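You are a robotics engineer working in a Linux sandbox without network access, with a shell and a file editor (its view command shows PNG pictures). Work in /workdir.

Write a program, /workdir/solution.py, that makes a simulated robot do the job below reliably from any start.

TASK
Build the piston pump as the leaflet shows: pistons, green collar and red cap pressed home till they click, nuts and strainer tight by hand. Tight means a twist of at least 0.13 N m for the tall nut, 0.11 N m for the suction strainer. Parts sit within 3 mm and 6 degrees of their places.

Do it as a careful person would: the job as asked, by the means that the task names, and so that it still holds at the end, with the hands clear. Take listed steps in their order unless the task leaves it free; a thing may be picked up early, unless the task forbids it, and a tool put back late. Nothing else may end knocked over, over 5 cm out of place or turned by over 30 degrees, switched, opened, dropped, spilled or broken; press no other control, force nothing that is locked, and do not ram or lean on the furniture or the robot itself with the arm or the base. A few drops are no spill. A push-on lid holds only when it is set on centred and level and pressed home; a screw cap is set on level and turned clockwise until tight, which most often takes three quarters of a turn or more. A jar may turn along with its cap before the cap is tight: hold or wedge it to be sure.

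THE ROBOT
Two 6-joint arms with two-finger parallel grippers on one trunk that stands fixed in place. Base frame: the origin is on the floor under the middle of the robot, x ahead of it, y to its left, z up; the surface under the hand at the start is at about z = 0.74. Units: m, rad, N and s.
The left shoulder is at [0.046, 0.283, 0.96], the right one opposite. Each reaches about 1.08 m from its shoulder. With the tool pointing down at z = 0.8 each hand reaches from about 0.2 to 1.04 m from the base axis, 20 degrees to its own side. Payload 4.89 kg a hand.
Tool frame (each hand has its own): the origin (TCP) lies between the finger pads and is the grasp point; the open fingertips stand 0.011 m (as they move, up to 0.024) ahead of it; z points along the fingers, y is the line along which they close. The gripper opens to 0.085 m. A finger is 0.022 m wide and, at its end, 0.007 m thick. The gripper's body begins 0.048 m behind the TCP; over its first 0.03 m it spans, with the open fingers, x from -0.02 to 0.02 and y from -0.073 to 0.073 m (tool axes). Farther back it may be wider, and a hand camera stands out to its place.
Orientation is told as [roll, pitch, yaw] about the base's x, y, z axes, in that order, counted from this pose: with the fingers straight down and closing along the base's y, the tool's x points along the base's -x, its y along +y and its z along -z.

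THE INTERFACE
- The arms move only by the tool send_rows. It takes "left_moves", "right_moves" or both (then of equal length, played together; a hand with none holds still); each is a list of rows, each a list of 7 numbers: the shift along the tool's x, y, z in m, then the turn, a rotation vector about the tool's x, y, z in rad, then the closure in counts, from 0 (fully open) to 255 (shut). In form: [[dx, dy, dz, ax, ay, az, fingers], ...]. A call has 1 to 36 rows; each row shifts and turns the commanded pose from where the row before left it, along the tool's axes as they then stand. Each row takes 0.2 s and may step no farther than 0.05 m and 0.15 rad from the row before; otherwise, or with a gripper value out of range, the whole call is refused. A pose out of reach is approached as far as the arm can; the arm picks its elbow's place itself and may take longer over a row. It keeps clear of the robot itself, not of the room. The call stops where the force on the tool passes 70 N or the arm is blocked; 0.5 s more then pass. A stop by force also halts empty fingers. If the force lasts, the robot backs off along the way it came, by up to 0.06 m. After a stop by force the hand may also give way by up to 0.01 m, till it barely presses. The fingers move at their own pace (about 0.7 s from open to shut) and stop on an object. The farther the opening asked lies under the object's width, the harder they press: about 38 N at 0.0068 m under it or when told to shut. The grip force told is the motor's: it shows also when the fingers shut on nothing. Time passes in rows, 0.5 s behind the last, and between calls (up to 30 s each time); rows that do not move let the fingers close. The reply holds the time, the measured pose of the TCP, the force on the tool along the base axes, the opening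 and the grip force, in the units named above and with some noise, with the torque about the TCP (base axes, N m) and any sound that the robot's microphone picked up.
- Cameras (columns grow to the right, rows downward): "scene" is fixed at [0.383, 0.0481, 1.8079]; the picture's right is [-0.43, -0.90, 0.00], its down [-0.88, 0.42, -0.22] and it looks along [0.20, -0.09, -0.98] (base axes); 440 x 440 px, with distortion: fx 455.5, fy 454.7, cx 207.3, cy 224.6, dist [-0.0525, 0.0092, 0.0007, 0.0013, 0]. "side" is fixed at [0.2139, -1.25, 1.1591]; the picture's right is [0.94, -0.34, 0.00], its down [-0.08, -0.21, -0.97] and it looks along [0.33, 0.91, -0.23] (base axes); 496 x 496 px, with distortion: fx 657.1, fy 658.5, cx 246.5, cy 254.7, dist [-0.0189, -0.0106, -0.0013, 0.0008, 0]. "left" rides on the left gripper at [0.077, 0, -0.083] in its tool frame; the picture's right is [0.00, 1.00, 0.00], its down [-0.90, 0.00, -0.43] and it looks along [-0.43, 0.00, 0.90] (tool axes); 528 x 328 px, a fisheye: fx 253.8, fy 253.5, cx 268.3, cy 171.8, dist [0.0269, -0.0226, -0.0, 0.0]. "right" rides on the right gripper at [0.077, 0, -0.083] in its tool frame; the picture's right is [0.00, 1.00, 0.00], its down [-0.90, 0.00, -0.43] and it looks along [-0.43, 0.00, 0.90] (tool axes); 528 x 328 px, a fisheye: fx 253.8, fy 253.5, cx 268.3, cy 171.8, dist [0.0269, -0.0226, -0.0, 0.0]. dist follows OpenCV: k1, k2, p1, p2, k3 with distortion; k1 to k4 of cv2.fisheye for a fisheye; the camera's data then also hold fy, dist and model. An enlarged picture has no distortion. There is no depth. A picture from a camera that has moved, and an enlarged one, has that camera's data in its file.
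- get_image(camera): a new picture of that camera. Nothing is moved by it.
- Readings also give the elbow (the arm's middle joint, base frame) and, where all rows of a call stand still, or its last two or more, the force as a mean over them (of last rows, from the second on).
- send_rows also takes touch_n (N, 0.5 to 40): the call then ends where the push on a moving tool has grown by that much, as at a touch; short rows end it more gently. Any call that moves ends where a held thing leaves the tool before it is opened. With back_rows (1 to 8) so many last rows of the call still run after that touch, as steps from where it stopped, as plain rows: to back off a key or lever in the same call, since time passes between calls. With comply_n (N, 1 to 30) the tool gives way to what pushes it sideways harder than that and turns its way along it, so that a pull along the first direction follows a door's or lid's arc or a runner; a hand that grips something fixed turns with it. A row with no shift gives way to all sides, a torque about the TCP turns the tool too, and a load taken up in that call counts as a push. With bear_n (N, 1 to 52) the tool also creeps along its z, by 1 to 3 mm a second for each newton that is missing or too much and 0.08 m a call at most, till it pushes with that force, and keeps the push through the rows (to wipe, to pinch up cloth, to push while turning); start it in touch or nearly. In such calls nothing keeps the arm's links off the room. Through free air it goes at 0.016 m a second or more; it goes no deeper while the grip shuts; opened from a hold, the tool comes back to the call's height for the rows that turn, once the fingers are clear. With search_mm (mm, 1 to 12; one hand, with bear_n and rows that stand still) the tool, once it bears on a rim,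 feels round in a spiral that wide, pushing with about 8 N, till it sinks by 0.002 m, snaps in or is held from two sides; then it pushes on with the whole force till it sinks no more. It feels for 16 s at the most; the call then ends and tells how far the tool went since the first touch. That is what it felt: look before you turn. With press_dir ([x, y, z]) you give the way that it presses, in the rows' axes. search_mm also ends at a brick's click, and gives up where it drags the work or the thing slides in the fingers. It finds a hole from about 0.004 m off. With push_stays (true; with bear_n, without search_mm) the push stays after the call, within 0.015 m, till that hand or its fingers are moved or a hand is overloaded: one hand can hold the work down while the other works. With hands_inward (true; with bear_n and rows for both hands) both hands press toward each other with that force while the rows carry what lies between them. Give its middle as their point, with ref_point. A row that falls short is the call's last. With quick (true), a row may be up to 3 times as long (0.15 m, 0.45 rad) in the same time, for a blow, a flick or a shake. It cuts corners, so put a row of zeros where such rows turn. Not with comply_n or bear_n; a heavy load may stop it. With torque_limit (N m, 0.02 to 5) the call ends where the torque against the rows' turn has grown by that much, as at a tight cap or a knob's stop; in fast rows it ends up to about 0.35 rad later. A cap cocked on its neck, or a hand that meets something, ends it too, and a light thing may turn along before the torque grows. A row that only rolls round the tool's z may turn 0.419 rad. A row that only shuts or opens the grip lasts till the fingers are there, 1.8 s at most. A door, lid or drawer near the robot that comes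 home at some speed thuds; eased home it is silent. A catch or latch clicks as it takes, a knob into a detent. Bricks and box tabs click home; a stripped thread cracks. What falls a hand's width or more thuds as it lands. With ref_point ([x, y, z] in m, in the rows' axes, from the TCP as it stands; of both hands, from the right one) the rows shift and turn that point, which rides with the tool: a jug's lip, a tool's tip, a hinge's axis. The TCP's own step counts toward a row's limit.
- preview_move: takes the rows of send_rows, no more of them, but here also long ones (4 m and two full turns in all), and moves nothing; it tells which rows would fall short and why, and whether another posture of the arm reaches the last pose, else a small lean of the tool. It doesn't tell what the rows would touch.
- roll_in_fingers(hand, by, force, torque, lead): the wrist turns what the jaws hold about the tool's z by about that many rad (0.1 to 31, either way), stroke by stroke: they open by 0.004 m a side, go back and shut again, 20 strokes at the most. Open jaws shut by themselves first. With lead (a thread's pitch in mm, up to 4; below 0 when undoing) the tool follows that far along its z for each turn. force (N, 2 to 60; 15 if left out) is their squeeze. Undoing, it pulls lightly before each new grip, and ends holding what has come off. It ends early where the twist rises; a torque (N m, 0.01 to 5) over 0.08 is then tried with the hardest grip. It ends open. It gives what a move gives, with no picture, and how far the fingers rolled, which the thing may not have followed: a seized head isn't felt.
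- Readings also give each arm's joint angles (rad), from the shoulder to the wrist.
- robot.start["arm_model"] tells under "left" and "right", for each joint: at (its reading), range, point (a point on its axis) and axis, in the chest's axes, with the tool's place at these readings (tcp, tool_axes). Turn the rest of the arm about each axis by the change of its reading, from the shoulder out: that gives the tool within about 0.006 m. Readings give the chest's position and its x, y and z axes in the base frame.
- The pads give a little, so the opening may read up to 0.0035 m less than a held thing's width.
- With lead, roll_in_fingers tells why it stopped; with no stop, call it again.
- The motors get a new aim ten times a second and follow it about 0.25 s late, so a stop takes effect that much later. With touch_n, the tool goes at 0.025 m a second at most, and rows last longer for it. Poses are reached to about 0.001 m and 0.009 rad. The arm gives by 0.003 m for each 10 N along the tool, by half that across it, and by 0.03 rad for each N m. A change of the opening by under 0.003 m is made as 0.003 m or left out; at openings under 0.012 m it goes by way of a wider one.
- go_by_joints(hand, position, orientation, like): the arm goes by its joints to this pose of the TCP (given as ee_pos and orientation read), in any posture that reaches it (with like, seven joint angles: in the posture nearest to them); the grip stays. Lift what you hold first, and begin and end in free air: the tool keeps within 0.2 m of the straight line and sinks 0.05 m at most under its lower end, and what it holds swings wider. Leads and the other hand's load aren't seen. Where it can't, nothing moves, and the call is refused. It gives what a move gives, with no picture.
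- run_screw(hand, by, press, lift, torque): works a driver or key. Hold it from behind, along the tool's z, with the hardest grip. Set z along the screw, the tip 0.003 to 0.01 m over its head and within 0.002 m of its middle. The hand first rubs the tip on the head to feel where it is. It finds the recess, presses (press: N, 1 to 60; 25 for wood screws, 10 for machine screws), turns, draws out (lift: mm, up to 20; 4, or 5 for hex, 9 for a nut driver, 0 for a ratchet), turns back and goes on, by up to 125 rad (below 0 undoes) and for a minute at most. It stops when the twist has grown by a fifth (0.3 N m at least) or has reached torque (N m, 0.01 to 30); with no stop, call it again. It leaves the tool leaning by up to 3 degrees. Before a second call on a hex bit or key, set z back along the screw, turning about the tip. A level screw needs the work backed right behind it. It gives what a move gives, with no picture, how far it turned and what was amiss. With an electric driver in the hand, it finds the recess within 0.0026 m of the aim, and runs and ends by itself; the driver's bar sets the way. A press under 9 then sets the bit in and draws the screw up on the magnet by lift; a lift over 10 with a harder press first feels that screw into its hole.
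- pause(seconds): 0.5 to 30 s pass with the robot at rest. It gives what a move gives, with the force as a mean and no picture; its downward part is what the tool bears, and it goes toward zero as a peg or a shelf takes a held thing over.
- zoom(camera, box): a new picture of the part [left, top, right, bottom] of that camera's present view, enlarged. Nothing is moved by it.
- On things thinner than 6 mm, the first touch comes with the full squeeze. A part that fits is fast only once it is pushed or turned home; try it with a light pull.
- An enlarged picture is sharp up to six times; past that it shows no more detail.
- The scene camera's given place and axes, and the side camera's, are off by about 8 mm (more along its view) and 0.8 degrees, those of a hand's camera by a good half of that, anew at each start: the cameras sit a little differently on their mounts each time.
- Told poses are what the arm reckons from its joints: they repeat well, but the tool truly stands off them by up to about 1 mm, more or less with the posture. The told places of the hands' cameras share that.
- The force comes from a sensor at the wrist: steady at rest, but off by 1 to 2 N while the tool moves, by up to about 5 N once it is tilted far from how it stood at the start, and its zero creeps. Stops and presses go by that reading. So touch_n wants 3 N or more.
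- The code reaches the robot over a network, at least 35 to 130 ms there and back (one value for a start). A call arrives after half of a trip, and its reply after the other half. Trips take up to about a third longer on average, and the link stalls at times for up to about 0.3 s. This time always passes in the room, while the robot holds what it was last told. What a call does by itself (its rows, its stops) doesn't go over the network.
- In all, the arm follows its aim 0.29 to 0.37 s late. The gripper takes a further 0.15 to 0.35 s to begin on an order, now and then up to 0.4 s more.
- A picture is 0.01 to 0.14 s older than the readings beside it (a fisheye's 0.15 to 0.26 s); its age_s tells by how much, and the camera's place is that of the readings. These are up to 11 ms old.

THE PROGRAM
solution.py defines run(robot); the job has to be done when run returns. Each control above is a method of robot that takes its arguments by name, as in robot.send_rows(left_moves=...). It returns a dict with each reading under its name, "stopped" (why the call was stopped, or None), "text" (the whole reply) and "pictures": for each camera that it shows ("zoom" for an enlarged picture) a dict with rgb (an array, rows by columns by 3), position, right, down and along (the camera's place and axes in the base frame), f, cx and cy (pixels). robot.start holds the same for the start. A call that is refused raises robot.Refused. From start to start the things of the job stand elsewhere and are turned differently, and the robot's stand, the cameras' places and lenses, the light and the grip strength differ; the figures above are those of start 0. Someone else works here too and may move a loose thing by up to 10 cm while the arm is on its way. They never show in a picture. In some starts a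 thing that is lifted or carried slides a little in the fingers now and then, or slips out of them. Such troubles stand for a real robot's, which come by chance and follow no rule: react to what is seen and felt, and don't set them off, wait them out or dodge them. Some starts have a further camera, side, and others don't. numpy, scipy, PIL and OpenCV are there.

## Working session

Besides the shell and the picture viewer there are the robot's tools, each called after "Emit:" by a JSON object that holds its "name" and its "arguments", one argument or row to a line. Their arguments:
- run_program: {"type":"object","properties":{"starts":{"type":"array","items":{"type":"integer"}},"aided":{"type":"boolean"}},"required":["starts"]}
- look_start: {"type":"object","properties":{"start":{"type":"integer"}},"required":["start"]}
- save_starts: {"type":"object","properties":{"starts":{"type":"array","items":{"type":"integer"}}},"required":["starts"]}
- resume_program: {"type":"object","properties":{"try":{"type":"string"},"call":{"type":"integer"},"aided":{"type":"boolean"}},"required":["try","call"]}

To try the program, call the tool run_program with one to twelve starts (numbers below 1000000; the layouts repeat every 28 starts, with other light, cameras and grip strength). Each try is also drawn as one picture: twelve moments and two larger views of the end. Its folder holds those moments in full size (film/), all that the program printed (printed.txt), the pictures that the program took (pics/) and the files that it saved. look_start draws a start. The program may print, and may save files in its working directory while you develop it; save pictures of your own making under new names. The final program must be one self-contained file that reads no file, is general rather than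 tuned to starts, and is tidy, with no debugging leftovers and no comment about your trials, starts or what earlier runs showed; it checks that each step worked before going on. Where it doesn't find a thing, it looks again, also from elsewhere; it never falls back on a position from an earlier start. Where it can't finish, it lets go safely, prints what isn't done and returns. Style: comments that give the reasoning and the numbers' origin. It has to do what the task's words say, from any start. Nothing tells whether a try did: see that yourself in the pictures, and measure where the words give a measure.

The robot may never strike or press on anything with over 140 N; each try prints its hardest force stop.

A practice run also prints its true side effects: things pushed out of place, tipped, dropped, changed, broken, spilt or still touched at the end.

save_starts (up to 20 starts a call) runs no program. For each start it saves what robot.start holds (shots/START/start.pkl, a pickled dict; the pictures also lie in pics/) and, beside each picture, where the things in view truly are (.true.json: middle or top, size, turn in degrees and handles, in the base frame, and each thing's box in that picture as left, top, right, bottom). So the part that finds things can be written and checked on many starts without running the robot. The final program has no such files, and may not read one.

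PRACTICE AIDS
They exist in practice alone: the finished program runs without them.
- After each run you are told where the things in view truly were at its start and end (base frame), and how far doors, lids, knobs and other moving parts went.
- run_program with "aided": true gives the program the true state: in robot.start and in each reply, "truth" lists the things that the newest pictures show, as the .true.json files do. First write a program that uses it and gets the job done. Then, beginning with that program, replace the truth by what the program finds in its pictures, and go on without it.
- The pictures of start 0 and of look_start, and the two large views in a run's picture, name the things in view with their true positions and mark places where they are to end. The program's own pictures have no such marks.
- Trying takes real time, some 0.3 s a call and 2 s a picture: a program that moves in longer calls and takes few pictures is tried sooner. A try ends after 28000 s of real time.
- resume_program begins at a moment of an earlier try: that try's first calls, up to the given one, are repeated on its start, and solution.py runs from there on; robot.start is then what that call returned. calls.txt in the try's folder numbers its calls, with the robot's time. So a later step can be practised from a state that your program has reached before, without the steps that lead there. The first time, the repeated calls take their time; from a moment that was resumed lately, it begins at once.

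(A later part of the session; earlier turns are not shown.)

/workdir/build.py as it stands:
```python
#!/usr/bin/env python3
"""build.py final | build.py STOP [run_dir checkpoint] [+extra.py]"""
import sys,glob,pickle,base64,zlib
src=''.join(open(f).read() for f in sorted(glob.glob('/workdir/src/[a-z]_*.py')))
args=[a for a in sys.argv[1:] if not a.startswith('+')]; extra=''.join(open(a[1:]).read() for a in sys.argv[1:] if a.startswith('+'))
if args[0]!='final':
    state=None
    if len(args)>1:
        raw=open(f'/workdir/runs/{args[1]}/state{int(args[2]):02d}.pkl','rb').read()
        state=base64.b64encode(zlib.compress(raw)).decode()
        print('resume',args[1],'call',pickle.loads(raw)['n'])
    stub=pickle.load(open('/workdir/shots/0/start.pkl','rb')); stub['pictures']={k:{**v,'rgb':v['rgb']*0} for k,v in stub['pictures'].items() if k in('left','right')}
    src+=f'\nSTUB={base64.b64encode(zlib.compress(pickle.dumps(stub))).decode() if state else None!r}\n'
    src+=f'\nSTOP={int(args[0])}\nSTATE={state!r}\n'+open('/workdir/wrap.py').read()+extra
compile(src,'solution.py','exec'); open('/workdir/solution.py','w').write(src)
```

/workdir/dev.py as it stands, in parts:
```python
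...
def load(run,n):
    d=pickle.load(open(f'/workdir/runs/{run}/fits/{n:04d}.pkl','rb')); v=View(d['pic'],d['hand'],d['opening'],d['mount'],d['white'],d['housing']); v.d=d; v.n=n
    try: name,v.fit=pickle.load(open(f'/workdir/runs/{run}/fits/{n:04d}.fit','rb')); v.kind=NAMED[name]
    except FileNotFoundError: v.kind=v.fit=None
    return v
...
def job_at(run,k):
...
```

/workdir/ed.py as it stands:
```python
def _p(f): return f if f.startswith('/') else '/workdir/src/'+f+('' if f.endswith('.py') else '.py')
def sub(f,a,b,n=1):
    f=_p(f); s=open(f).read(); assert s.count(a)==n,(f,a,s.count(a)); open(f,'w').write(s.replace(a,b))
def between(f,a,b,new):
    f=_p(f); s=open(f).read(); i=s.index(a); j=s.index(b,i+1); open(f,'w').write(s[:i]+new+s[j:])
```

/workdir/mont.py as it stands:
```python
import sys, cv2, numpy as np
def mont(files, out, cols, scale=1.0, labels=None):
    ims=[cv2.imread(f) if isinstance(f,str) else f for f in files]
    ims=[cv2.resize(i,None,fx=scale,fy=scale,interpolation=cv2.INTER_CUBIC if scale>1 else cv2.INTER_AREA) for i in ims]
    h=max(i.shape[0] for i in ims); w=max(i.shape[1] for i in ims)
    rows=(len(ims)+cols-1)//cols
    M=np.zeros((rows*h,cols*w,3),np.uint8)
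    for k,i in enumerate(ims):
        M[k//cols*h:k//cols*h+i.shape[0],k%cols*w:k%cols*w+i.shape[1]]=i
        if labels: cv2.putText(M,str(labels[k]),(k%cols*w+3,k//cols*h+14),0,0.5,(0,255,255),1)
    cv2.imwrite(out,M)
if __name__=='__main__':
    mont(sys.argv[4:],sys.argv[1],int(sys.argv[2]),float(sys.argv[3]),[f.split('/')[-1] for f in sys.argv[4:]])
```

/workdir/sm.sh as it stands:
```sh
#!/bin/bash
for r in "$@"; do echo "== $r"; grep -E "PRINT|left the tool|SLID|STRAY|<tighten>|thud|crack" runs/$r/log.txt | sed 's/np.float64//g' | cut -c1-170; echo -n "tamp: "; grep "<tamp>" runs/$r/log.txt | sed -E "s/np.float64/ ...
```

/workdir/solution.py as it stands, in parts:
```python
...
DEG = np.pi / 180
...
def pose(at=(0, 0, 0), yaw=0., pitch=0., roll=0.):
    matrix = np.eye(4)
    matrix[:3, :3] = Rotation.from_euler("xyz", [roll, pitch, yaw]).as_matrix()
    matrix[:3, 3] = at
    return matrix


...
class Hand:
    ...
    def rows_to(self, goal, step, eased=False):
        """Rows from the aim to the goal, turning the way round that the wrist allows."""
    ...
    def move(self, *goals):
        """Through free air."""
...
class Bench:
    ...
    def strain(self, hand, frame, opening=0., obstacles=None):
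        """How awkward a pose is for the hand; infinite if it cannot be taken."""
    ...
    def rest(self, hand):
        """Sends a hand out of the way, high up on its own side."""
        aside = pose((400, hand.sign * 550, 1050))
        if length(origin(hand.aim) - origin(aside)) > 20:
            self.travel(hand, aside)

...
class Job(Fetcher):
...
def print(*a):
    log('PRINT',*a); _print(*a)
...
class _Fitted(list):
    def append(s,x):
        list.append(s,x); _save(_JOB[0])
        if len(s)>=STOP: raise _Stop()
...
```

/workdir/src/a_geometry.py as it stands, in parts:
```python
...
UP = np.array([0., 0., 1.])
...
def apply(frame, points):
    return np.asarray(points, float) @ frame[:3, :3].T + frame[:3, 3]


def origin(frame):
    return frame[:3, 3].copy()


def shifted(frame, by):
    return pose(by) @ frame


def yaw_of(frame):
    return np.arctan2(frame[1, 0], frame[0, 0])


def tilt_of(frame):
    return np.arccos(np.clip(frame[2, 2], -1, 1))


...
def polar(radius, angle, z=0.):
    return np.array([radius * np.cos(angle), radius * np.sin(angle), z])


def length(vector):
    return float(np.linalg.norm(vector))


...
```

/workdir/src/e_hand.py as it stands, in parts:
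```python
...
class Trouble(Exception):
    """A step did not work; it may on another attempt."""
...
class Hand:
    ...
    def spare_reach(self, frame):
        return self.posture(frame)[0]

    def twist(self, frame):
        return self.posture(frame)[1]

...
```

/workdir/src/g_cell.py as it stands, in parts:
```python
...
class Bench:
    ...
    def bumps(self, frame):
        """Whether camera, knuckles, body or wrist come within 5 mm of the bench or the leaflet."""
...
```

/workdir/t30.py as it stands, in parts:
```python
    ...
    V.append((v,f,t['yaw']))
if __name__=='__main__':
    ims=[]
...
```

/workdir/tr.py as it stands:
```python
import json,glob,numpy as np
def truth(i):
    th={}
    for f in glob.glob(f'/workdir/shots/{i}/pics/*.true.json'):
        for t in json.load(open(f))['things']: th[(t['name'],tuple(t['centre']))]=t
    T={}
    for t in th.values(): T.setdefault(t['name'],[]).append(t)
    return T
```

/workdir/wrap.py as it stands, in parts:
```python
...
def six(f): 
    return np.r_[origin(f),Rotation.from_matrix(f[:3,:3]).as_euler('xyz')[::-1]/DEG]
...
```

View /workdir/runs/032_start53/film.png

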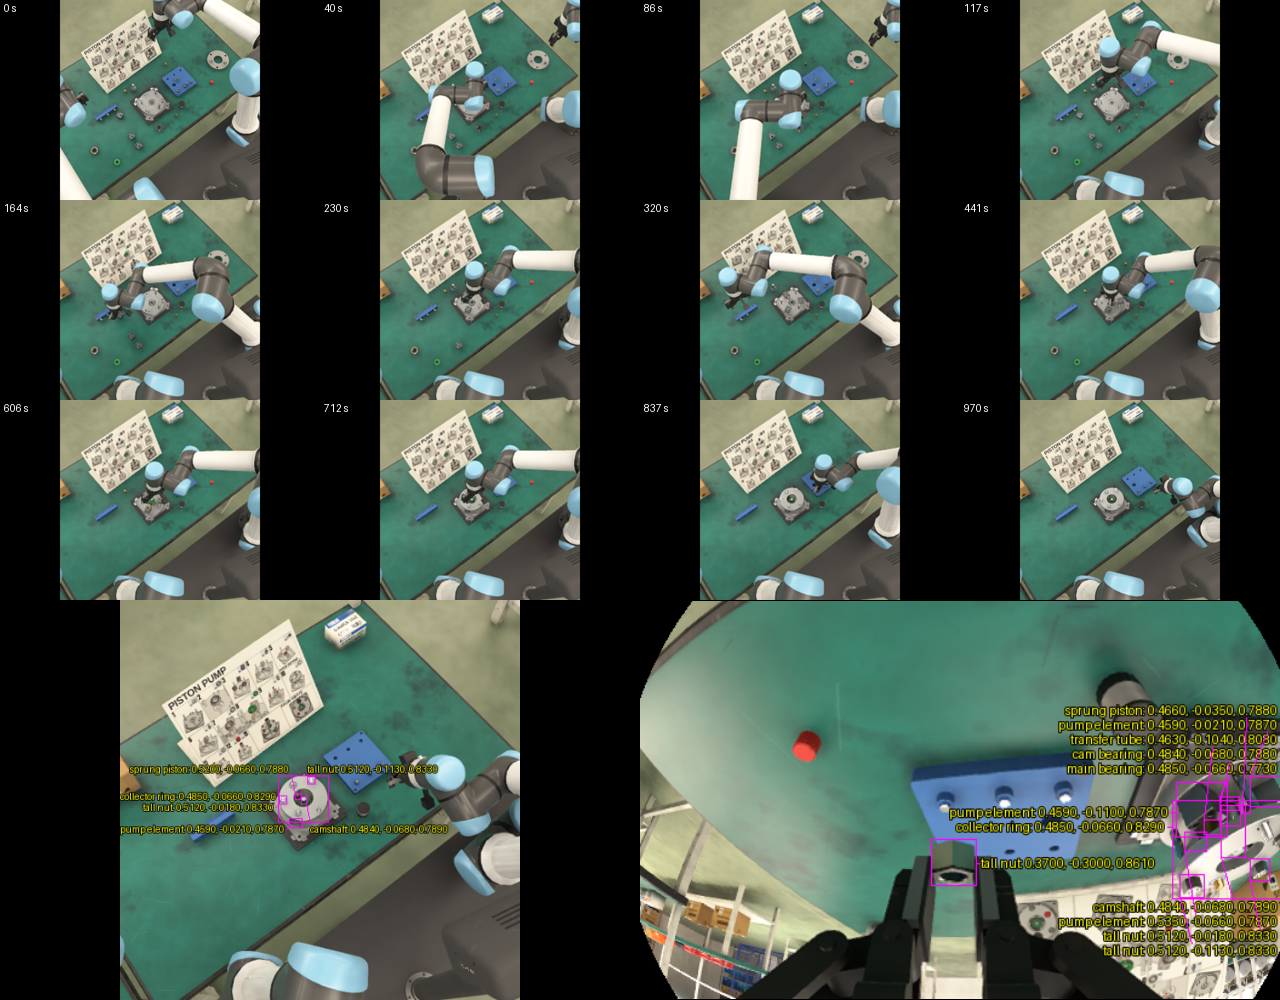

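```bash
cd /workdir && cat > x_probe.py <<'EOF'

def run(robot):
    import pickle,time
    j=Job(robot); rng=np.random.default_rng(1); out=[]; t0=time.time()
    for hand in j.hands: j.rest(hand)
    hand=j.hands[1]; hand.move(pose((520,-250,950)))
    while time.time()-t0<200:
        at=(rng.uniform(270,620) if rng.random()<.8 else rng.uniform(600,900),rng.uniform(-680,380),rng.choice([770,800,880,930]))
        f=pose(at,rng.uniform(-np.pi,np.pi),rng.choice([0,rng.uniform(-36,36),rng.uniform(-36,36),rng.uniform(36,78)])*DEG,rng.choice([0,rng.uniform(-35,35)])*DEG)
        if j.strain(hand,f)==np.inf: continue
        a=hand.aim; rows=hand.rows_to(f,45); hand.aim=a
        if len(rows)>36: continue
        r=robot.preview_move(right_moves=rows)
        out.append((f,len(rows),r['text']))
    pickle.dump(out,open('probe.pkl','wb')); print(len(out),out[0][2][:300])
EOF
./build.py final && cat x_probe.py >> solution.py
```

```text
(no output)
```

Emit:
{"name": "run_program", "arguments": {
  "starts": [53],
  "aided": true
}}

```text
start 53: the program ran to its end; ended at 84 s after 1784 calls; force stops 0; side effects: none; picture: runs/033_start53/film.png
truly, at the start (base frame, m): main bearing middle [0.349, -0.013, 0.746], turned 15.0 degrees; camshaft middle [0.623, -0.038, 0.772], turned 171.0 degrees; cam bearing middle [0.456, 0.339, 0.747], turned 47.0 degrees; pump element middle [0.536, 0.12, 0.753], turned -154.0 degrees; transfer tube middle [0.639, 0.012, 0.755], turned -159.0 degrees; pump element middle [0.334, 0.135, 0.753], turned 180.0 degrees; transfer tube middle [0.64, -0.284, 0.755], turned -71.0 degrees; pump element middle [0.399, 0.136, 0.753], turned -175.0 degrees; transfer tube middle [0.347, -0.131, 0.755], turned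 -87.0 degrees; collector ring middle [0.474, -0.56, 0.755], turned -18.0 degrees; sprung piston middle [0.585, 0.216, 0.758], turned -90.0 degrees; tall nut middle [0.516, -0.271, 0.762], turned -73.0 degrees; sprung piston middle [0.585, 0.17, 0.758], turned -90.0 degrees; tall nut middle [0.454, -0.233, 0.77], turned -96.0 degrees; sprung piston middle [0.585, 0.124, 0.758], turned -90.0 degrees; tall nut middle [0.456, -0.296, 0.766], turned -98.0 degrees
truly, at the end (base frame, m): main bearing middle [0.349, -0.013, 0.746], turned 15.0 degrees; camshaft middle [0.623, -0.038, 0.772], turned 171.0 degrees; cam bearing middle [0.456, 0.339, 0.747], turned 47.0 degrees; pump element middle [0.536, 0.12, 0.753], turned -154.0 degrees; transfer tube middle [0.639, 0.012, 0.755], turned -159.0 degrees; pump element middle [0.334, 0.135, 0.753], turned 180.0 degrees; transfer tube middle [0.64, -0.284, 0.755], turned -71.0 degrees; pump element middle [0.399, 0.136, 0.753], turned -175.0 degrees; transfer tube middle [0.347, -0.131, 0.755], turned -87.0 degrees; collector ring middle [0.474, -0.56, 0.755], turned -18.0 degrees; sprung piston middle [0.585, 0.216, 0.758], turned -90.0 degrees; tall nut middle [0.516, -0.271, 0.762], turned -73.0 degrees; sprung piston middle [0.585, 0.17, 0.758], turned -90.0 degrees; tall nut middle [0.454, -0.233, 0.77], turned -96.0 degrees; sprung piston middle [0.585, 0.124, 0.758], turned -90.0 degrees; tall nut middle [0.456, -0.296, 0.766], turned -98.0 degrees
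1781 every row is in reach
```

```bash
cd /workdir && cat > t34.py <<'EOF'
from dev import *
import re,collections
P=pickle.load(open('runs/033_start53/probe.pkl','rb'))
j,_=job_at('032_start53',16); h=j.hands[1]; print(h.base)
def feats(f):
    w=apply(f,UP*h.WRIST)-h.base
    aside=np.arcsin(min(h.ASIDE/length(w[:2]),1)); ahead=polar(1,np.arctan2(w[1],w[0])+h.sign*aside)
    o=np.cross(np.cross(UP,ahead),f[:3,2]); o/=length(o); e=w-100*o
    return dict(dist=np.hypot(e@ahead,e[2]),ea=e@ahead,ez=e[2],wh=length(w[:2]),wx=w[0]+h.base[0],wy=w[1]+h.base[1],wz=w[2],tilt=tilt_of(f)/DEG,az=np.arctan2(ahead[1],ahead[0])/DEG,zs=f[:3,2]@np.cross(UP,ahead),za=f[:3,2]@ahead,tw=h.twist(f)/DEG)
R=[]
for f,n,t in P:
    why='ok' if t.startswith('every') else re.sub(r'[-\d.]+','#',(re.findall(r'row \d+: ([^;)]*)',t) or [t])[-1])[:70]
    R.append((why,feats(f),f,n,t))
if __name__=='__main__':
    print(collections.Counter(r[0] for r in R))
    for lo,hi in zip([0,100,125,150,175,200,225,250,300,400,600],[100,125,150,175,200,225,250,300,400,600,900]):
        S=[r for r in R if lo<=r[1]['dist']<hi]; print(lo,hi,len(S),dict(collections.Counter(r[0][-22:] for r in S if r[0]!='ok')))
    print([r[4][:400] for r in R if r[0]!='ok' and r[1]['dist']>250][:3])
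EOF
python3 t34.py
```

```text
[  60.  -420.   960.1]
Counter({'ok': 1705, "the arm would meet the robot's body": 53, 'the arm would meet the other arm': 23})
0 100 17 {" meet the robot's body": 17}
100 125 16 {" meet the robot's body": 16}
125 150 17 {" meet the robot's body": 16}
150 175 27 {" meet the robot's body": 3}
175 200 28 {" meet the robot's body": 1}
200 225 36 {}
225 250 37 {}
250 300 104 {}
300 400 282 {}
400 600 643 {'uld meet the other arm': 2}
600 900 574 {'uld meet the other arm': 21}
['right hand would fall short: row 15 (row 15: the arm would meet the other arm; short by 0.012 m and 0.035 rad; no clear posture reaches the last pose from here; it does with the tool turned by [-0.035, 0.262, -0.035] rad about the base axes)', 'right hand would fall short: row 14, 15 (row 14: the arm would meet the other arm; short by 0.043 m and 0.07 rad; no clear posture reaches the last pose from here; it does with the tool turned by [0.436, 0.262, 0.087] rad about the base axes)', 'right hand would fall short: row 25 (row 25: the arm would meet the other arm; short by 0.009 m and 0.052 rad; no clear posture reaches the last pose from here; it does with the tool turned by [0.262, -0.017, 0.035] rad about the base axes)']
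```

```bash
cd /workdir && cat > t35.py <<'EOF'
from t34 import *
for r in sorted(R,key=lambda r:r[1]['dist']):
    if (r[0]!='ok' and r[1]['dist']>140) : print(r[0][-9:],np.round(six(r[2])),{k:round(v,1) if abs(v)<1.1 else round(v) for k,v in r[1].items() if k in('dist','ea','ez','wh','wx','wy','wz','zs','za')},r[3],re.findall(r'short: row ([\d, -]+)',r[4]))
j,_=job_at('032_start53',16)
f=pose((366,-299,883),-9*DEG,-27*DEG,-1.8*DEG); print(feats(f))
EOF
python3 t35.py | sed 's/np.float64//g' | cut -c1-220
```

```text
[  60.  -420.   960.1]
ot's body [ 373. -592.  800.   -2.  -25.    0.] {'dist': 142, 'ea': 136, 'ez': 42, 'wh': 270, 'wx': 271, 'wy': -588, 'wz': 60, 'zs': (-0.4), 'za': (-0.2)} 9 ['9 ']
ot's body [ 318. -658.  880.  170.   33.    3.] {'dist': 149, 'ea': 103, 'ez': 107, 'wh': 242, 'wx': 192, 'wy': -623, 'wz': 124, 'zs': (-0.5), 'za': (-0.1)} 28 ['28 ']
ot's body [ 317. -446.  880.  178.   12.    0.] {'dist': 152, 'ea': 57, 'ez': 141, 'wh': 206, 'wx': 264, 'wy': -445, 'wz': 156, 'zs': (-0.2), 'za': (-0.2)} 24 ['24 ']
ot's body [ 333. -423.  930.  -80.    0.   30.] {'dist': 169, 'ea': -21, 'ez': 168, 'wh': 155, 'wx': 213, 'wy': -444, 'wz': 179, 'zs': (-0.5), 'za': (-0.1)} 14 ['14 ']
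ot's body [ 271. -410.  930.  174.   34.    0.] {'dist': 173, 'ea': -96, 'ez': 144, 'wh': 80, 'wx': 136, 'wy': -395, 'wz': 171, 'zs': (-0.5), 'za': (-0.2)} 27 ['22, 23, 24, 25, 26, 27 ']
ot's body [ 316. -411.  930.  -92.    1.   34.] {'dist': 193, 'ea': -100, 'ez': 165, 'wh': 120, 'wx': 180, 'wy': -411, 'wz': 170, 'zs': (-0.6), 'za': (-0.0)} 16 ['15, 16 ']
other arm [277. 129. 770. -17. -25. -13.] {'dist': 532, 'ea': 531, 'ez': 42, 'wh': 643, 'wx': 197, 'wy': 208, 'wz': 24, 'zs': (0.4), 'za': (0.2)} 11 ['11 ']
other arm [277. 256. 880.  24. -24.   0.] {'dist': 551, 'ea': 540, 'ez': 110, 'wh': 649, 'wx': 187, 'wy': 217, 'wz': 141, 'zs': (0.3), 'za': (-0.3)} 13 ['13 ']
other arm [314. 321. 800. 103.   0. -33.] {'dist': 616, 'ea': 616, 'ez': 10, 'wh': 723, 'wx': 186, 'wy': 292, 'wz': 43, 'zs': (0.5), 'za': (-0.3)} 17 ['15, 16, 17 ']
other arm [275. 358. 800.  84. -19.   0.] {'dist': 623, 'ea': 622, 'ez': 38, 'wh': 729, 'wx': 267, 'wy': 279, 'wz': 69, 'zs': (-0.1), 'za': (-0.3)} 15 ['15 ']
other arm [312. 366. 930.  83. -29.   0.] {'dist': 623, 'ea': 608, 'ez': 136, 'wh': 710, 'wx': 298, 'wy': 249, 'wz': 181, 'zs': (-0.2), 'za': (-0.4)} 15 ['15 ']
other arm [359. 225. 800.  63.   3. -31.] {'dist': 625, 'ea': 623, 'ez': 53, 'wh': 735, 'wx': 252, 'wy': 290, 'wz': 47, 'zs': (0.5), 'za': (0.1)} 12 ['12 ']
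other arm [315. 283. 770. 167.  23.   0.] {'dist': 631, 'ea': 631, 'ez': 25, 'wh': 743, 'wx': 223, 'wy': 305, 'wz': 33, 'zs': (0.4), 'za': (-0.1)} 23 ['21, 22, 23 ']
other arm [286. 272. 930. 169.  31.   0.] {'dist': 634, 'ea': 611, 'ez': 168, 'wh': 723, 'wx': 163, 'wy': 295, 'wz': 177, 'zs': (0.5), 'za': (-0.1)} 25 ['23, 24, 25 ']
other arm [309. 305. 770.  97.   8. -30.] {'dist': 637, 'ea': 637, 'ez': 3, 'wh': 748, 'wx': 185, 'wy': 318, 'wz': 17, 'zs': (0.5), 'za': (-0.1)} 17 ['14, 15, 16, 17 ']
other arm [367. 373. 770.  26. -34.   5.] {'dist': 643, 'ea': 641, 'ez': -43, 'wh': 739, 'wx': 256, 'wy': 292, 'wz': 9, 'zs': (0.3), 'za': (-0.5)} 15 ['15 ']
other arm [341. 276. 770. 176.  32.   9.] {'dist': 647, 'ea': 647, 'ez': 10, 'wh': 759, 'wx': 216, 'wy': 322, 'wz': 12, 'zs': (0.6), 'za': (-0.0)} 27 ['24, 25, 26, 27 ']
other arm [293. 275. 930. -33.  -5.   0.] {'dist': 661, 'ea': 626, 'ez': 212, 'wh': 739, 'wx': 275, 'wy': 287, 'wz': 211, 'zs': (0.1), 'za': (0.0)} 13 ['12, 13 ']
other arm [302. 283. 880.  74.   4.   0.] {'dist': 670, 'ea': 649, 'ez': 168, 'wh': 761, 'wx': 307, 'wy': 300, 'wz': 161, 'zs': (0.0), 'za': (0.1)} 13 ['13 ']
other arm [346. 318. 800. -86. -11.  26.] {'dist': 680, 'ea': 678, 'ez': 47, 'wh': 789, 'wx': 236, 'wy': 349, 'wz': 53, 'zs': (0.5), 'za': (-0.1)} 15 ['14, 15 ']
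other arm [308. 249. 770. 174.   8.  21.] {'dist': 689, 'ea': 686, 'ez': 63, 'wh': 792, 'wx': 285, 'wy': 340, 'wz': 33, 'zs': (0.3), 'za': (0.3)} 25 ['25 ']
other arm [ 283.  305.  800. -129.    0.   30.] {'dist': 707, 'ea': 703, 'ez': 69, 'wh': 812, 'wx': 188, 'wy': 382, 'wz': 49, 'zs': (0.5), 'za': (0.2)} 32 ['28, 29, 30, 31, 32 ']
other arm [296. 341. 800.  99.   8.   0.] {'dist': 723, 'ea': 717, 'ez': 91, 'wh': 827, 'wx': 291, 'wy': 374, 'wz': 80, 'zs': (0.1), 'za': (0.1)} 15 ['15 ']
other arm [319. 336. 930.  62.   0. -32.] {'dist': 743, 'ea': 719, 'ez': 184, 'wh': 830, 'wx': 205, 'wy': 397, 'wz': 175, 'zs': (0.5), 'za': (0.1)} 14 ['14 ']
other arm [278. 336. 880. 124.  17.   0.] {'dist': 744, 'ea': 725, 'ez': 168, 'wh': 834, 'wx': 237, 'wy': 395, 'wz': 151, 'zs': (0.2), 'za': (0.2)} 18 ['17, 18 ']
other arm [271. 263. 880.  78.  31.   0.] {'dist': 763, 'ea': 742, 'ez': 178, 'wh': 839, 'wx': 296, 'wy': 385, 'wz': 127, 'zs': (0.1), 'za': (0.5)} 14 ['14 ']
other arm [352. 354. 800. -65. -28.  11.] {'dist': 773, 'ea': 769, 'ez': 69, 'wh': 878, 'wx': 263, 'wy': 434, 'wz': 51, 'zs': (0.5), 'za': (0.2)} 15 ['14, 15 ']
other arm [301. 366. 770. -78. -25.  15.] {'dist': 778, 'ea': 777, 'ez': 45, 'wh': 884, 'wx': 218, 'wy': 450, 'wz': 21, 'zs': (0.4), 'za': (0.2)} 16 ['13, 14, 15, 16 ']
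other arm [298. 308. 930. -28. -30. -17.] {'dist': 785, 'ea': 757, 'ez': 210, 'wh': 859, 'wx': 229, 'wy': 423, 'wz': 171, 'zs': (0.4), 'za': (0.3)} 14 ['12, 13, 14 ']
{'dist': (150.33099859186237), 'ea': (117.00155970784802), 'ez': (94.39303027002259), 'wh': 246.41001810378265, 'wx': (258.729594324608), 'wy': (-274.3138806835627), 'wz': (138.41718163369592), 'tilt': (27.05543431885016
```

```bash
cd /workdir && python3 - <<'EOF'
from ed import sub, between
between('e_hand','    def within_reach(self','    # ---- rows','''    def cramped(self, frame):
        """Whether the wrist would meet the arm's own shoulder, which it does within 155 mm, or the other arm."""
        wrist = apply(frame, UP * self.WRIST)
        near = min(self.ARM - self.spare_reach(frame), length((wrist - self.base)[:2]) - 20)
        return near < 165 or (wrist[0] < 330 and self.sign * wrist[1] < -170)

    def has_balked(self, frame):
        """Whether the arm has failed to get to a pose much like this one."""
        return any(length(origin(frame) - origin(goal)) < 40 and np.abs(frame - goal)[:3, :3].max() < 0.3 for goal in self.balked)

    def within_reach(self, frame, spare=15):
        """The pose, drawn towards the arm's base or away from the trunk as far as need be."""
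        inward = (self.base - origin(frame)) * [1, 1, 0]
        for _ in range(200):
            if self.spare_reach(frame) < spare:
                frame = shifted(frame, inward * 5 / length(inward))
            elif self.cramped(frame):
                frame = shifted(frame, (5, 0, 0))
            else:
                break
        return frame

''')
sub('e_hand','''        self.load = None                         # the Grip, while it holds a part
''','''        self.balked = []                         # the goals of the free moves that did not get there
        self.load = None                         # the Grip, while it holds a part
''')
sub('e_hand','''            self.aim, self.arrivals = self.pose, 0
            raise Trouble(f"the {self.side} arm did not''','''            self.aim, self.arrivals = self.pose, 0
            self.balked.append(goals[-1])
            raise Trouble(f"the {self.side} arm did not''')
sub('g_cell','''        if spare < 3 or abs(twist) > hand.WOUND + 3 * DEG or folded or self.bumps(frame):
            return np.inf
''','''        if spare < 3 or abs(twist) > hand.WOUND + 3 * DEG or folded or hand.cramped(frame) or self.bumps(frame):
            return np.inf
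''')
sub('g_cell','''        return np.inf if room < 0 else 8 - room + 2 - min(spare, 100) / 50 + 0.5 * abs(twist) + 0.3 * abs(yaw_of(frame))
''','''        ease = min(spare, hand.ARM - 165 - spare, 100) - 500 * hand.has_balked(frame)
        return np.inf if room < 0 else 8 - room + 2 - ease / 50 + 0.5 * abs(twist) + 0.3 * abs(yaw_of(frame))
''')
EOF
cat t17.py | head -60
```

```text
from dev import *
from tr import truth
import sys
class R:
    Refused=Exception
    def __init__(s,i): s.start=pickle.load(open(f'shots/{i}/start.pkl','rb'))
for i in range(28):
    T=truth(i); j=Job(R(i)); t0=time.time()
    P=np.array([p['centre'] for p in T.get('sprung piston',[])])*1e3
    hs=[k for k in T if 'housing' in k]
    if hs: H=np.array(T[hs[0]][0]['centre'])*1e3
    elif len(P)==3: H=P.mean(0)-(102,234,0)
    else: print(i,'no housing',len(P)); continue
    j.housing=pose((H[0],H[1],740)); j.leaflet=pose((H[0]+205,H[1]+50,740),5*DEG) if i==21 else pose((H[0]+235,H[1]-40,740),5*DEG) if i in(9,25) else pose((H[0]+215,H[1],740))
    for h in j.hands: h.housing=j.housing
    j.loose=[Thing(RACK,j.housing@pose((109,234,0)))]
    j.loose.append(Thing(TRAY,j.housing@pose((20.2,-215,0))))
    j.bare=np.array([(x,y,0) for x in range(-200,180,30) for y in range(-600,550,30)])+origin(j.housing)
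    for n,ts in T.items():
        if n in NAMED and n!='sprung piston':
            k=NAMED[n]
            for t in ts:
                c=np.array(t['centre'])*1e3; tilt=0 if k is ELEMENT else t['tilt']; tilt=min(tilt,180-tilt)
                f=pose(c,t['yaw']*DEG,tilt*DEG)@pose(-k.middle)
                if k is NUT and 15<tilt<60:
                    d=min((c-np.array([H[0]+20.2-52,H[1]-215+y,0]) for y in(-48,0,48)),key=lambda d:length(d[:2])); a=np.arctan2(d[1],d[0])
                    f=pose(c,a,tilt*DEG)@pose(-k.middle,t['yaw']*DEG-a)
                j.loose.append(Thing(k,f,level=16*(t['foot_top_z'][0]>.75)))
    out=[]
    for st in leaflet():
        th=j.known(st.kind)
        if th:
            t=max(th,key=lambda t:-(j.direct(t,st) or [99])[0]); h,g,r=j.plan(t,st)
            if h is None: out.append(f'{st.kind.name}:NONE{np.round(t.middle-origin(j.housing))}')
            else:
                room=j.room(t.frame@g.frame,g.width+8,j.around(t.middle,t.rack or t))
                out.append(h.side[0]+(f'({st.kind.name[-6:]} room {room:.0f})' if room<2 else '')+(f'({st.kind.name[-6:]} tilt {tilt_of(t.frame)/DEG:.0f} {np.round(t.middle-origin(j.housing))[:2]}->{np.round(origin(r)-origin(j.housing))[:2]} lean {tilt_of(r@g.frame)/DEG:.0f})' if r is not None else '')); j.active=h
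            if t.rack: j.slots=[s for s in j.slots if not np.allclose(t.rack.frame@s,t.frame)]
            else: j.loose.remove(t)
        else: out.append('-')
        j.fitted.append(st)
    print(i,np.round(H[:2]),' '.join(out),f'{time.time()-t0:.0f}s')
```

```bash
cd /workdir && timeout 570 python3 t17.py 2>&1 | cut -c1-330; cat > t36.py <<'EOF'
from t34 import *
import collections
h.balked=[]
print(collections.Counter((r[0][-9:],h.cramped(r[2])) for r in R))
EOF
python3 t36.py
```

```text
0 [633. -14.] l l l l l l l r r - r r r(r tube room 0) r r r r - - 2s
1 [ 633. -214.] r r r r r r r r r - r r r r r r r - - 2s
2 [ 583. -164.] r r r r r r r r r - r r r(r tube tilt 0 [ -67. -242.]->[-110. -240.] lean 0) r r r r(ll nut tilt 35 [ -15. -167.]->[  10. -240.] lean 10) - - 3s
3 [ 533. -114.] r r r r r r r r r - r r r r r r r - - 2s
4 [583. -64.] r r r r r r r r r - r r r r r r r(ll nut tilt 34 [ -45. -263.]->[  10. -240.] lean 34) - - 4s
5 [ 583. -114.] r r r r r r r r r - r r r r r r r - - 2s
6 [ 733. -214.] r r r r r r r r r - r r r r r r r - - 2s
7 [ 683. -114.] r r r r r r l r r - r r r r r r r(ll nut room 1)(ll nut tilt 0 [ -39. -247.]->[  10. -240.] lean 0) - - 3s
8 [583. -64.] r r r r r r r r r - r r r r r r r - - 2s
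9 [683. -64.] r r r l l l l l l - l r r r r r r - - 2s
10 [ 583. -214.] r r r r r r r r r - r r r(r tube tilt 0 [  39. -135.]->[ 130. -120.] lean 0) r r r r - - 3s
11 [533. -64.] r r r r r r r r r - r r r(r tube tilt 90 [-116.   70.]->[-140.  120.] lean 62) r r r r - - 3s
12 [ 633. -114.] r r r r r r r r r - r r r r r r r(ll nut tilt 36 [ -42. -178.]->[-110. -180.] lean 35) - - 3s
13 [533. -64.] r r r r r r r r r - r r r r r r r - - 3s
14 [533. -14.] r r r r r r l r r - r r r r r r r - - 2s
15 [ 633. -114.] r r r r r r r r r - r r r r r r r - - 3s
16 [683. -64.] r r r r r r l r r - r r r r r r r - - 3s
17 [ 533. -164.] r r r r r r r r r - r r r r r r r - - 2s
18 [683. -64.] r r r l l l l l l - l l r r r r r(ll nut tilt 34 [ -24. -202.]->[  10. -240.] lean 9) - - 2s
19 [ 633. -164.] r r r r r r r r r - r r r r r r r(ll nut tilt 38 [ -45. -167.]->[-110. -180.] lean 38) - - 2s
20 [683. -14.] r r r r l l l l l - l l r r r r r - - 3s
21 [683. -14.] l l l l l l l r r - r r r r r r r - - 2s
22 [783.  36.] l l l l l l l r l - l l r r r(ll nut tilt 0 [  30. -190.]->[-110. -180.] lean 0) r r - - 3s
23 [ 733. -214.] r r r r r r r r r - r r r r r r r - - 2s
24 [583. -64.] r r r r r r r r l - l r r(r tube tilt 0 [ 107. -254.]->[ 130. -300.] lean 0) r r r r(ll nut tilt 34 [ -15. -170.]->[  10. -240.] lean 9) - - 2s
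25 [483. -64.] r r r r r r r r r - r r r r r r r(ll nut tilt 33 [ -27. -232.]->[  10. -240.] lean 8) - - 3s
26 [ 633. -114.] r r r r r r r r r - r r r r r r r - - 2s
27 [ 683. -214.] r r r r r r r r r - r r r r r r r - - 2s
[  60.  -420.   960.1]
Counter({('ok', np.False_): 1667, ("ot's body", np.True_): 53, ('ok', np.True_): 38, ('other arm', np.True_): 23})
```

```bash
cd /workdir && ./build.py 20
```

```text
(no output)
```

Emit:
{"name": "run_program", "arguments": {
  "starts": [81,34]
}}

```text
start 81: the program ran to its end; ended at 1913 s after 1007 calls; force stops 0; side effects: none; picture: runs/034_start81/film.png
truly, at the start (base frame, m): main bearing middle [0.349, -0.013, 0.746], turned 15.0 degrees; camshaft middle [0.623, -0.038, 0.772], turned 171.0 degrees; cam bearing middle [0.456, 0.339, 0.747], turned 47.0 degrees; pump element middle [0.536, 0.12, 0.753], turned -154.0 degrees; transfer tube middle [0.639, 0.012, 0.755], turned -159.0 degrees; pump element middle [0.334, 0.135, 0.753], turned 180.0 degrees; transfer tube middle [0.64, -0.284, 0.755], turned -71.0 degrees; pump element middle [0.399, 0.136, 0.753], turned -175.0 degrees; transfer tube middle [0.347, -0.131, 0.755], turned -87.0 degrees; collector ring middle [0.474, -0.56, 0.755], turned -18.0 degrees; sprung piston middle [0.585, 0.216, 0.758], turned -90.0 degrees; tall nut middle [0.516, -0.271, 0.762], turned -73.0 degrees; sprung piston middle [0.585, 0.17, 0.758], turned -90.0 degrees; tall nut middle [0.454, -0.233, 0.77], turned -96.0 degrees; sprung piston middle [0.585, 0.124, 0.758], turned -90.0 degrees; tall nut middle [0.456, -0.296, 0.766], turned -98.0 degrees
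truly, at the end (base frame, m): main bearing middle [0.485, -0.065, 0.773], turned -16.0 degrees; camshaft middle [0.485, -0.068, 0.789], turned -92.0 degrees; cam bearing middle [0.485, -0.068, 0.788], turned 63.0 degrees; pump element middle [0.536, -0.065, 0.787], turned -175.0 degrees; transfer tube middle [0.529, -0.065, 0.808], turned -145.0 degrees; pump element middle [0.46, -0.109, 0.787], turned 57.0 degrees; transfer tube middle [0.463, -0.103, 0.808], turned -71.0 degrees; pump element middle [0.459, -0.021, 0.787], turned -60.0 degrees; transfer tube middle [0.463, -0.027, 0.808], turned -41.0 degrees; collector ring middle [0.485, -0.066, 0.829], turned -90.0 degrees; sprung piston middle [0.467, -0.096, 0.788], turned 150.0 degrees; tall nut middle [0.512, -0.017, 0.833], turned 158.0 degrees; sprung piston middle [0.467, -0.034, 0.788], turned 30.0 degrees; tall nut middle [0.512, -0.113, 0.833], turned 21.0 degrees; sprung piston middle [0.521, -0.065, 0.788], turned -90.0 degrees; tall nut middle [0.431, -0.077, 0.833], turned 72.0 degrees
Attempt 1: the cam bearing is not in the fingers as it should be.
Attempt 2: the cam bearing is not in the fingers as it should be.
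Attempt 1: the right arm did not get where it was sent: stopped in row 1 (right hand): the held thing left the tool; the commanded pose is now the measured one.
Attempt 2: the fingers met something on their way to the green collar.
Attempt 3: the left arm did not get where it was sent: stopped in row 1 (left hand): the held thing left the tool; the commanded pose is now the measured one.
Attempt 4: the green collar is not in the fingers as it should be.
The pump is built.
fitted 19 calls 1007 real 2918

start 34: the program ran to its end; ended at 1376 s after 766 calls; force stops 0; side effects: none; picture: runs/034_start34/film.png
truly, at the start (base frame, m): main bearing middle [0.591, -0.119, 0.746], turned 14.0 degrees; camshaft middle [0.56, -0.522, 0.772], turned -148.0 degrees; cam bearing middle [0.596, 0.004, 0.747], turned 57.0 degrees; pump element middle [0.78, -0.069, 0.753], turned 159.0 degrees; transfer tube middle [0.572, -0.38, 0.755], turned 142.0 degrees; pump element middle [0.694, 0.016, 0.753], turned 166.0 degrees; transfer tube middle [0.634, -0.335, 0.755], turned 78.0 degrees; pump element middle [0.7, -0.049, 0.753], turned 170.0 degrees; transfer tube middle [0.693, -0.542, 0.755], turned -56.0 degrees; collector ring middle [0.853, -0.659, 0.755], turned -7.0 degrees; sprung piston middle [0.835, 0.066, 0.758], turned -90.0 degrees; tall nut middle [0.703, -0.382, 0.77], turned -90.0 degrees; sprung piston middle [0.835, 0.02, 0.758], turned -90.0 degrees; tall nut middle [0.741, -0.45, 0.762], turned -115.0 degrees; sprung piston middle [0.835, -0.026, 0.758], turned -90.0 degrees; tall nut middle [0.703, -0.478, 0.77], turned -90.0 degrees
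truly, at the end (base frame, m): main bearing middle [0.734, -0.215, 0.773], turned 0.0 degrees; camshaft middle [0.734, -0.217, 0.789], turned -93.0 degrees; cam bearing middle [0.734, -0.217, 0.788], turned 28.0 degrees; pump element middle [0.709, -0.171, 0.787], turned -57.0 degrees; transfer tube middle [0.713, -0.177, 0.808], turned 142.0 degrees; pump element middle [0.709, -0.26, 0.787], turned 62.0 degrees; transfer tube middle [0.779, -0.216, 0.808], turned 78.0 degrees; pump element middle [0.786, -0.215, 0.787], turned -173.0 degrees; transfer tube middle [0.713, -0.253, 0.808], turned -41.0 degrees; collector ring middle [0.735, -0.216, 0.829], turned -90.0 degrees; sprung piston middle [0.717, -0.247, 0.788], turned 150.0 degrees; tall nut middle [0.762, -0.263, 0.833], turned 62.0 degrees; sprung piston middle [0.717, -0.184, 0.788], turned 30.0 degrees; tall nut middle [0.762, -0.168, 0.833], turned 19.0 degrees; sprung piston middle [0.771, -0.215, 0.788], turned -90.0 degrees; tall nut middle [0.681, -0.227, 0.833], turned -10.0 degrees
Attempt 1: the pump element is no longer where it was.
The pump is built.
fitted 19 calls 766 real 2434
```

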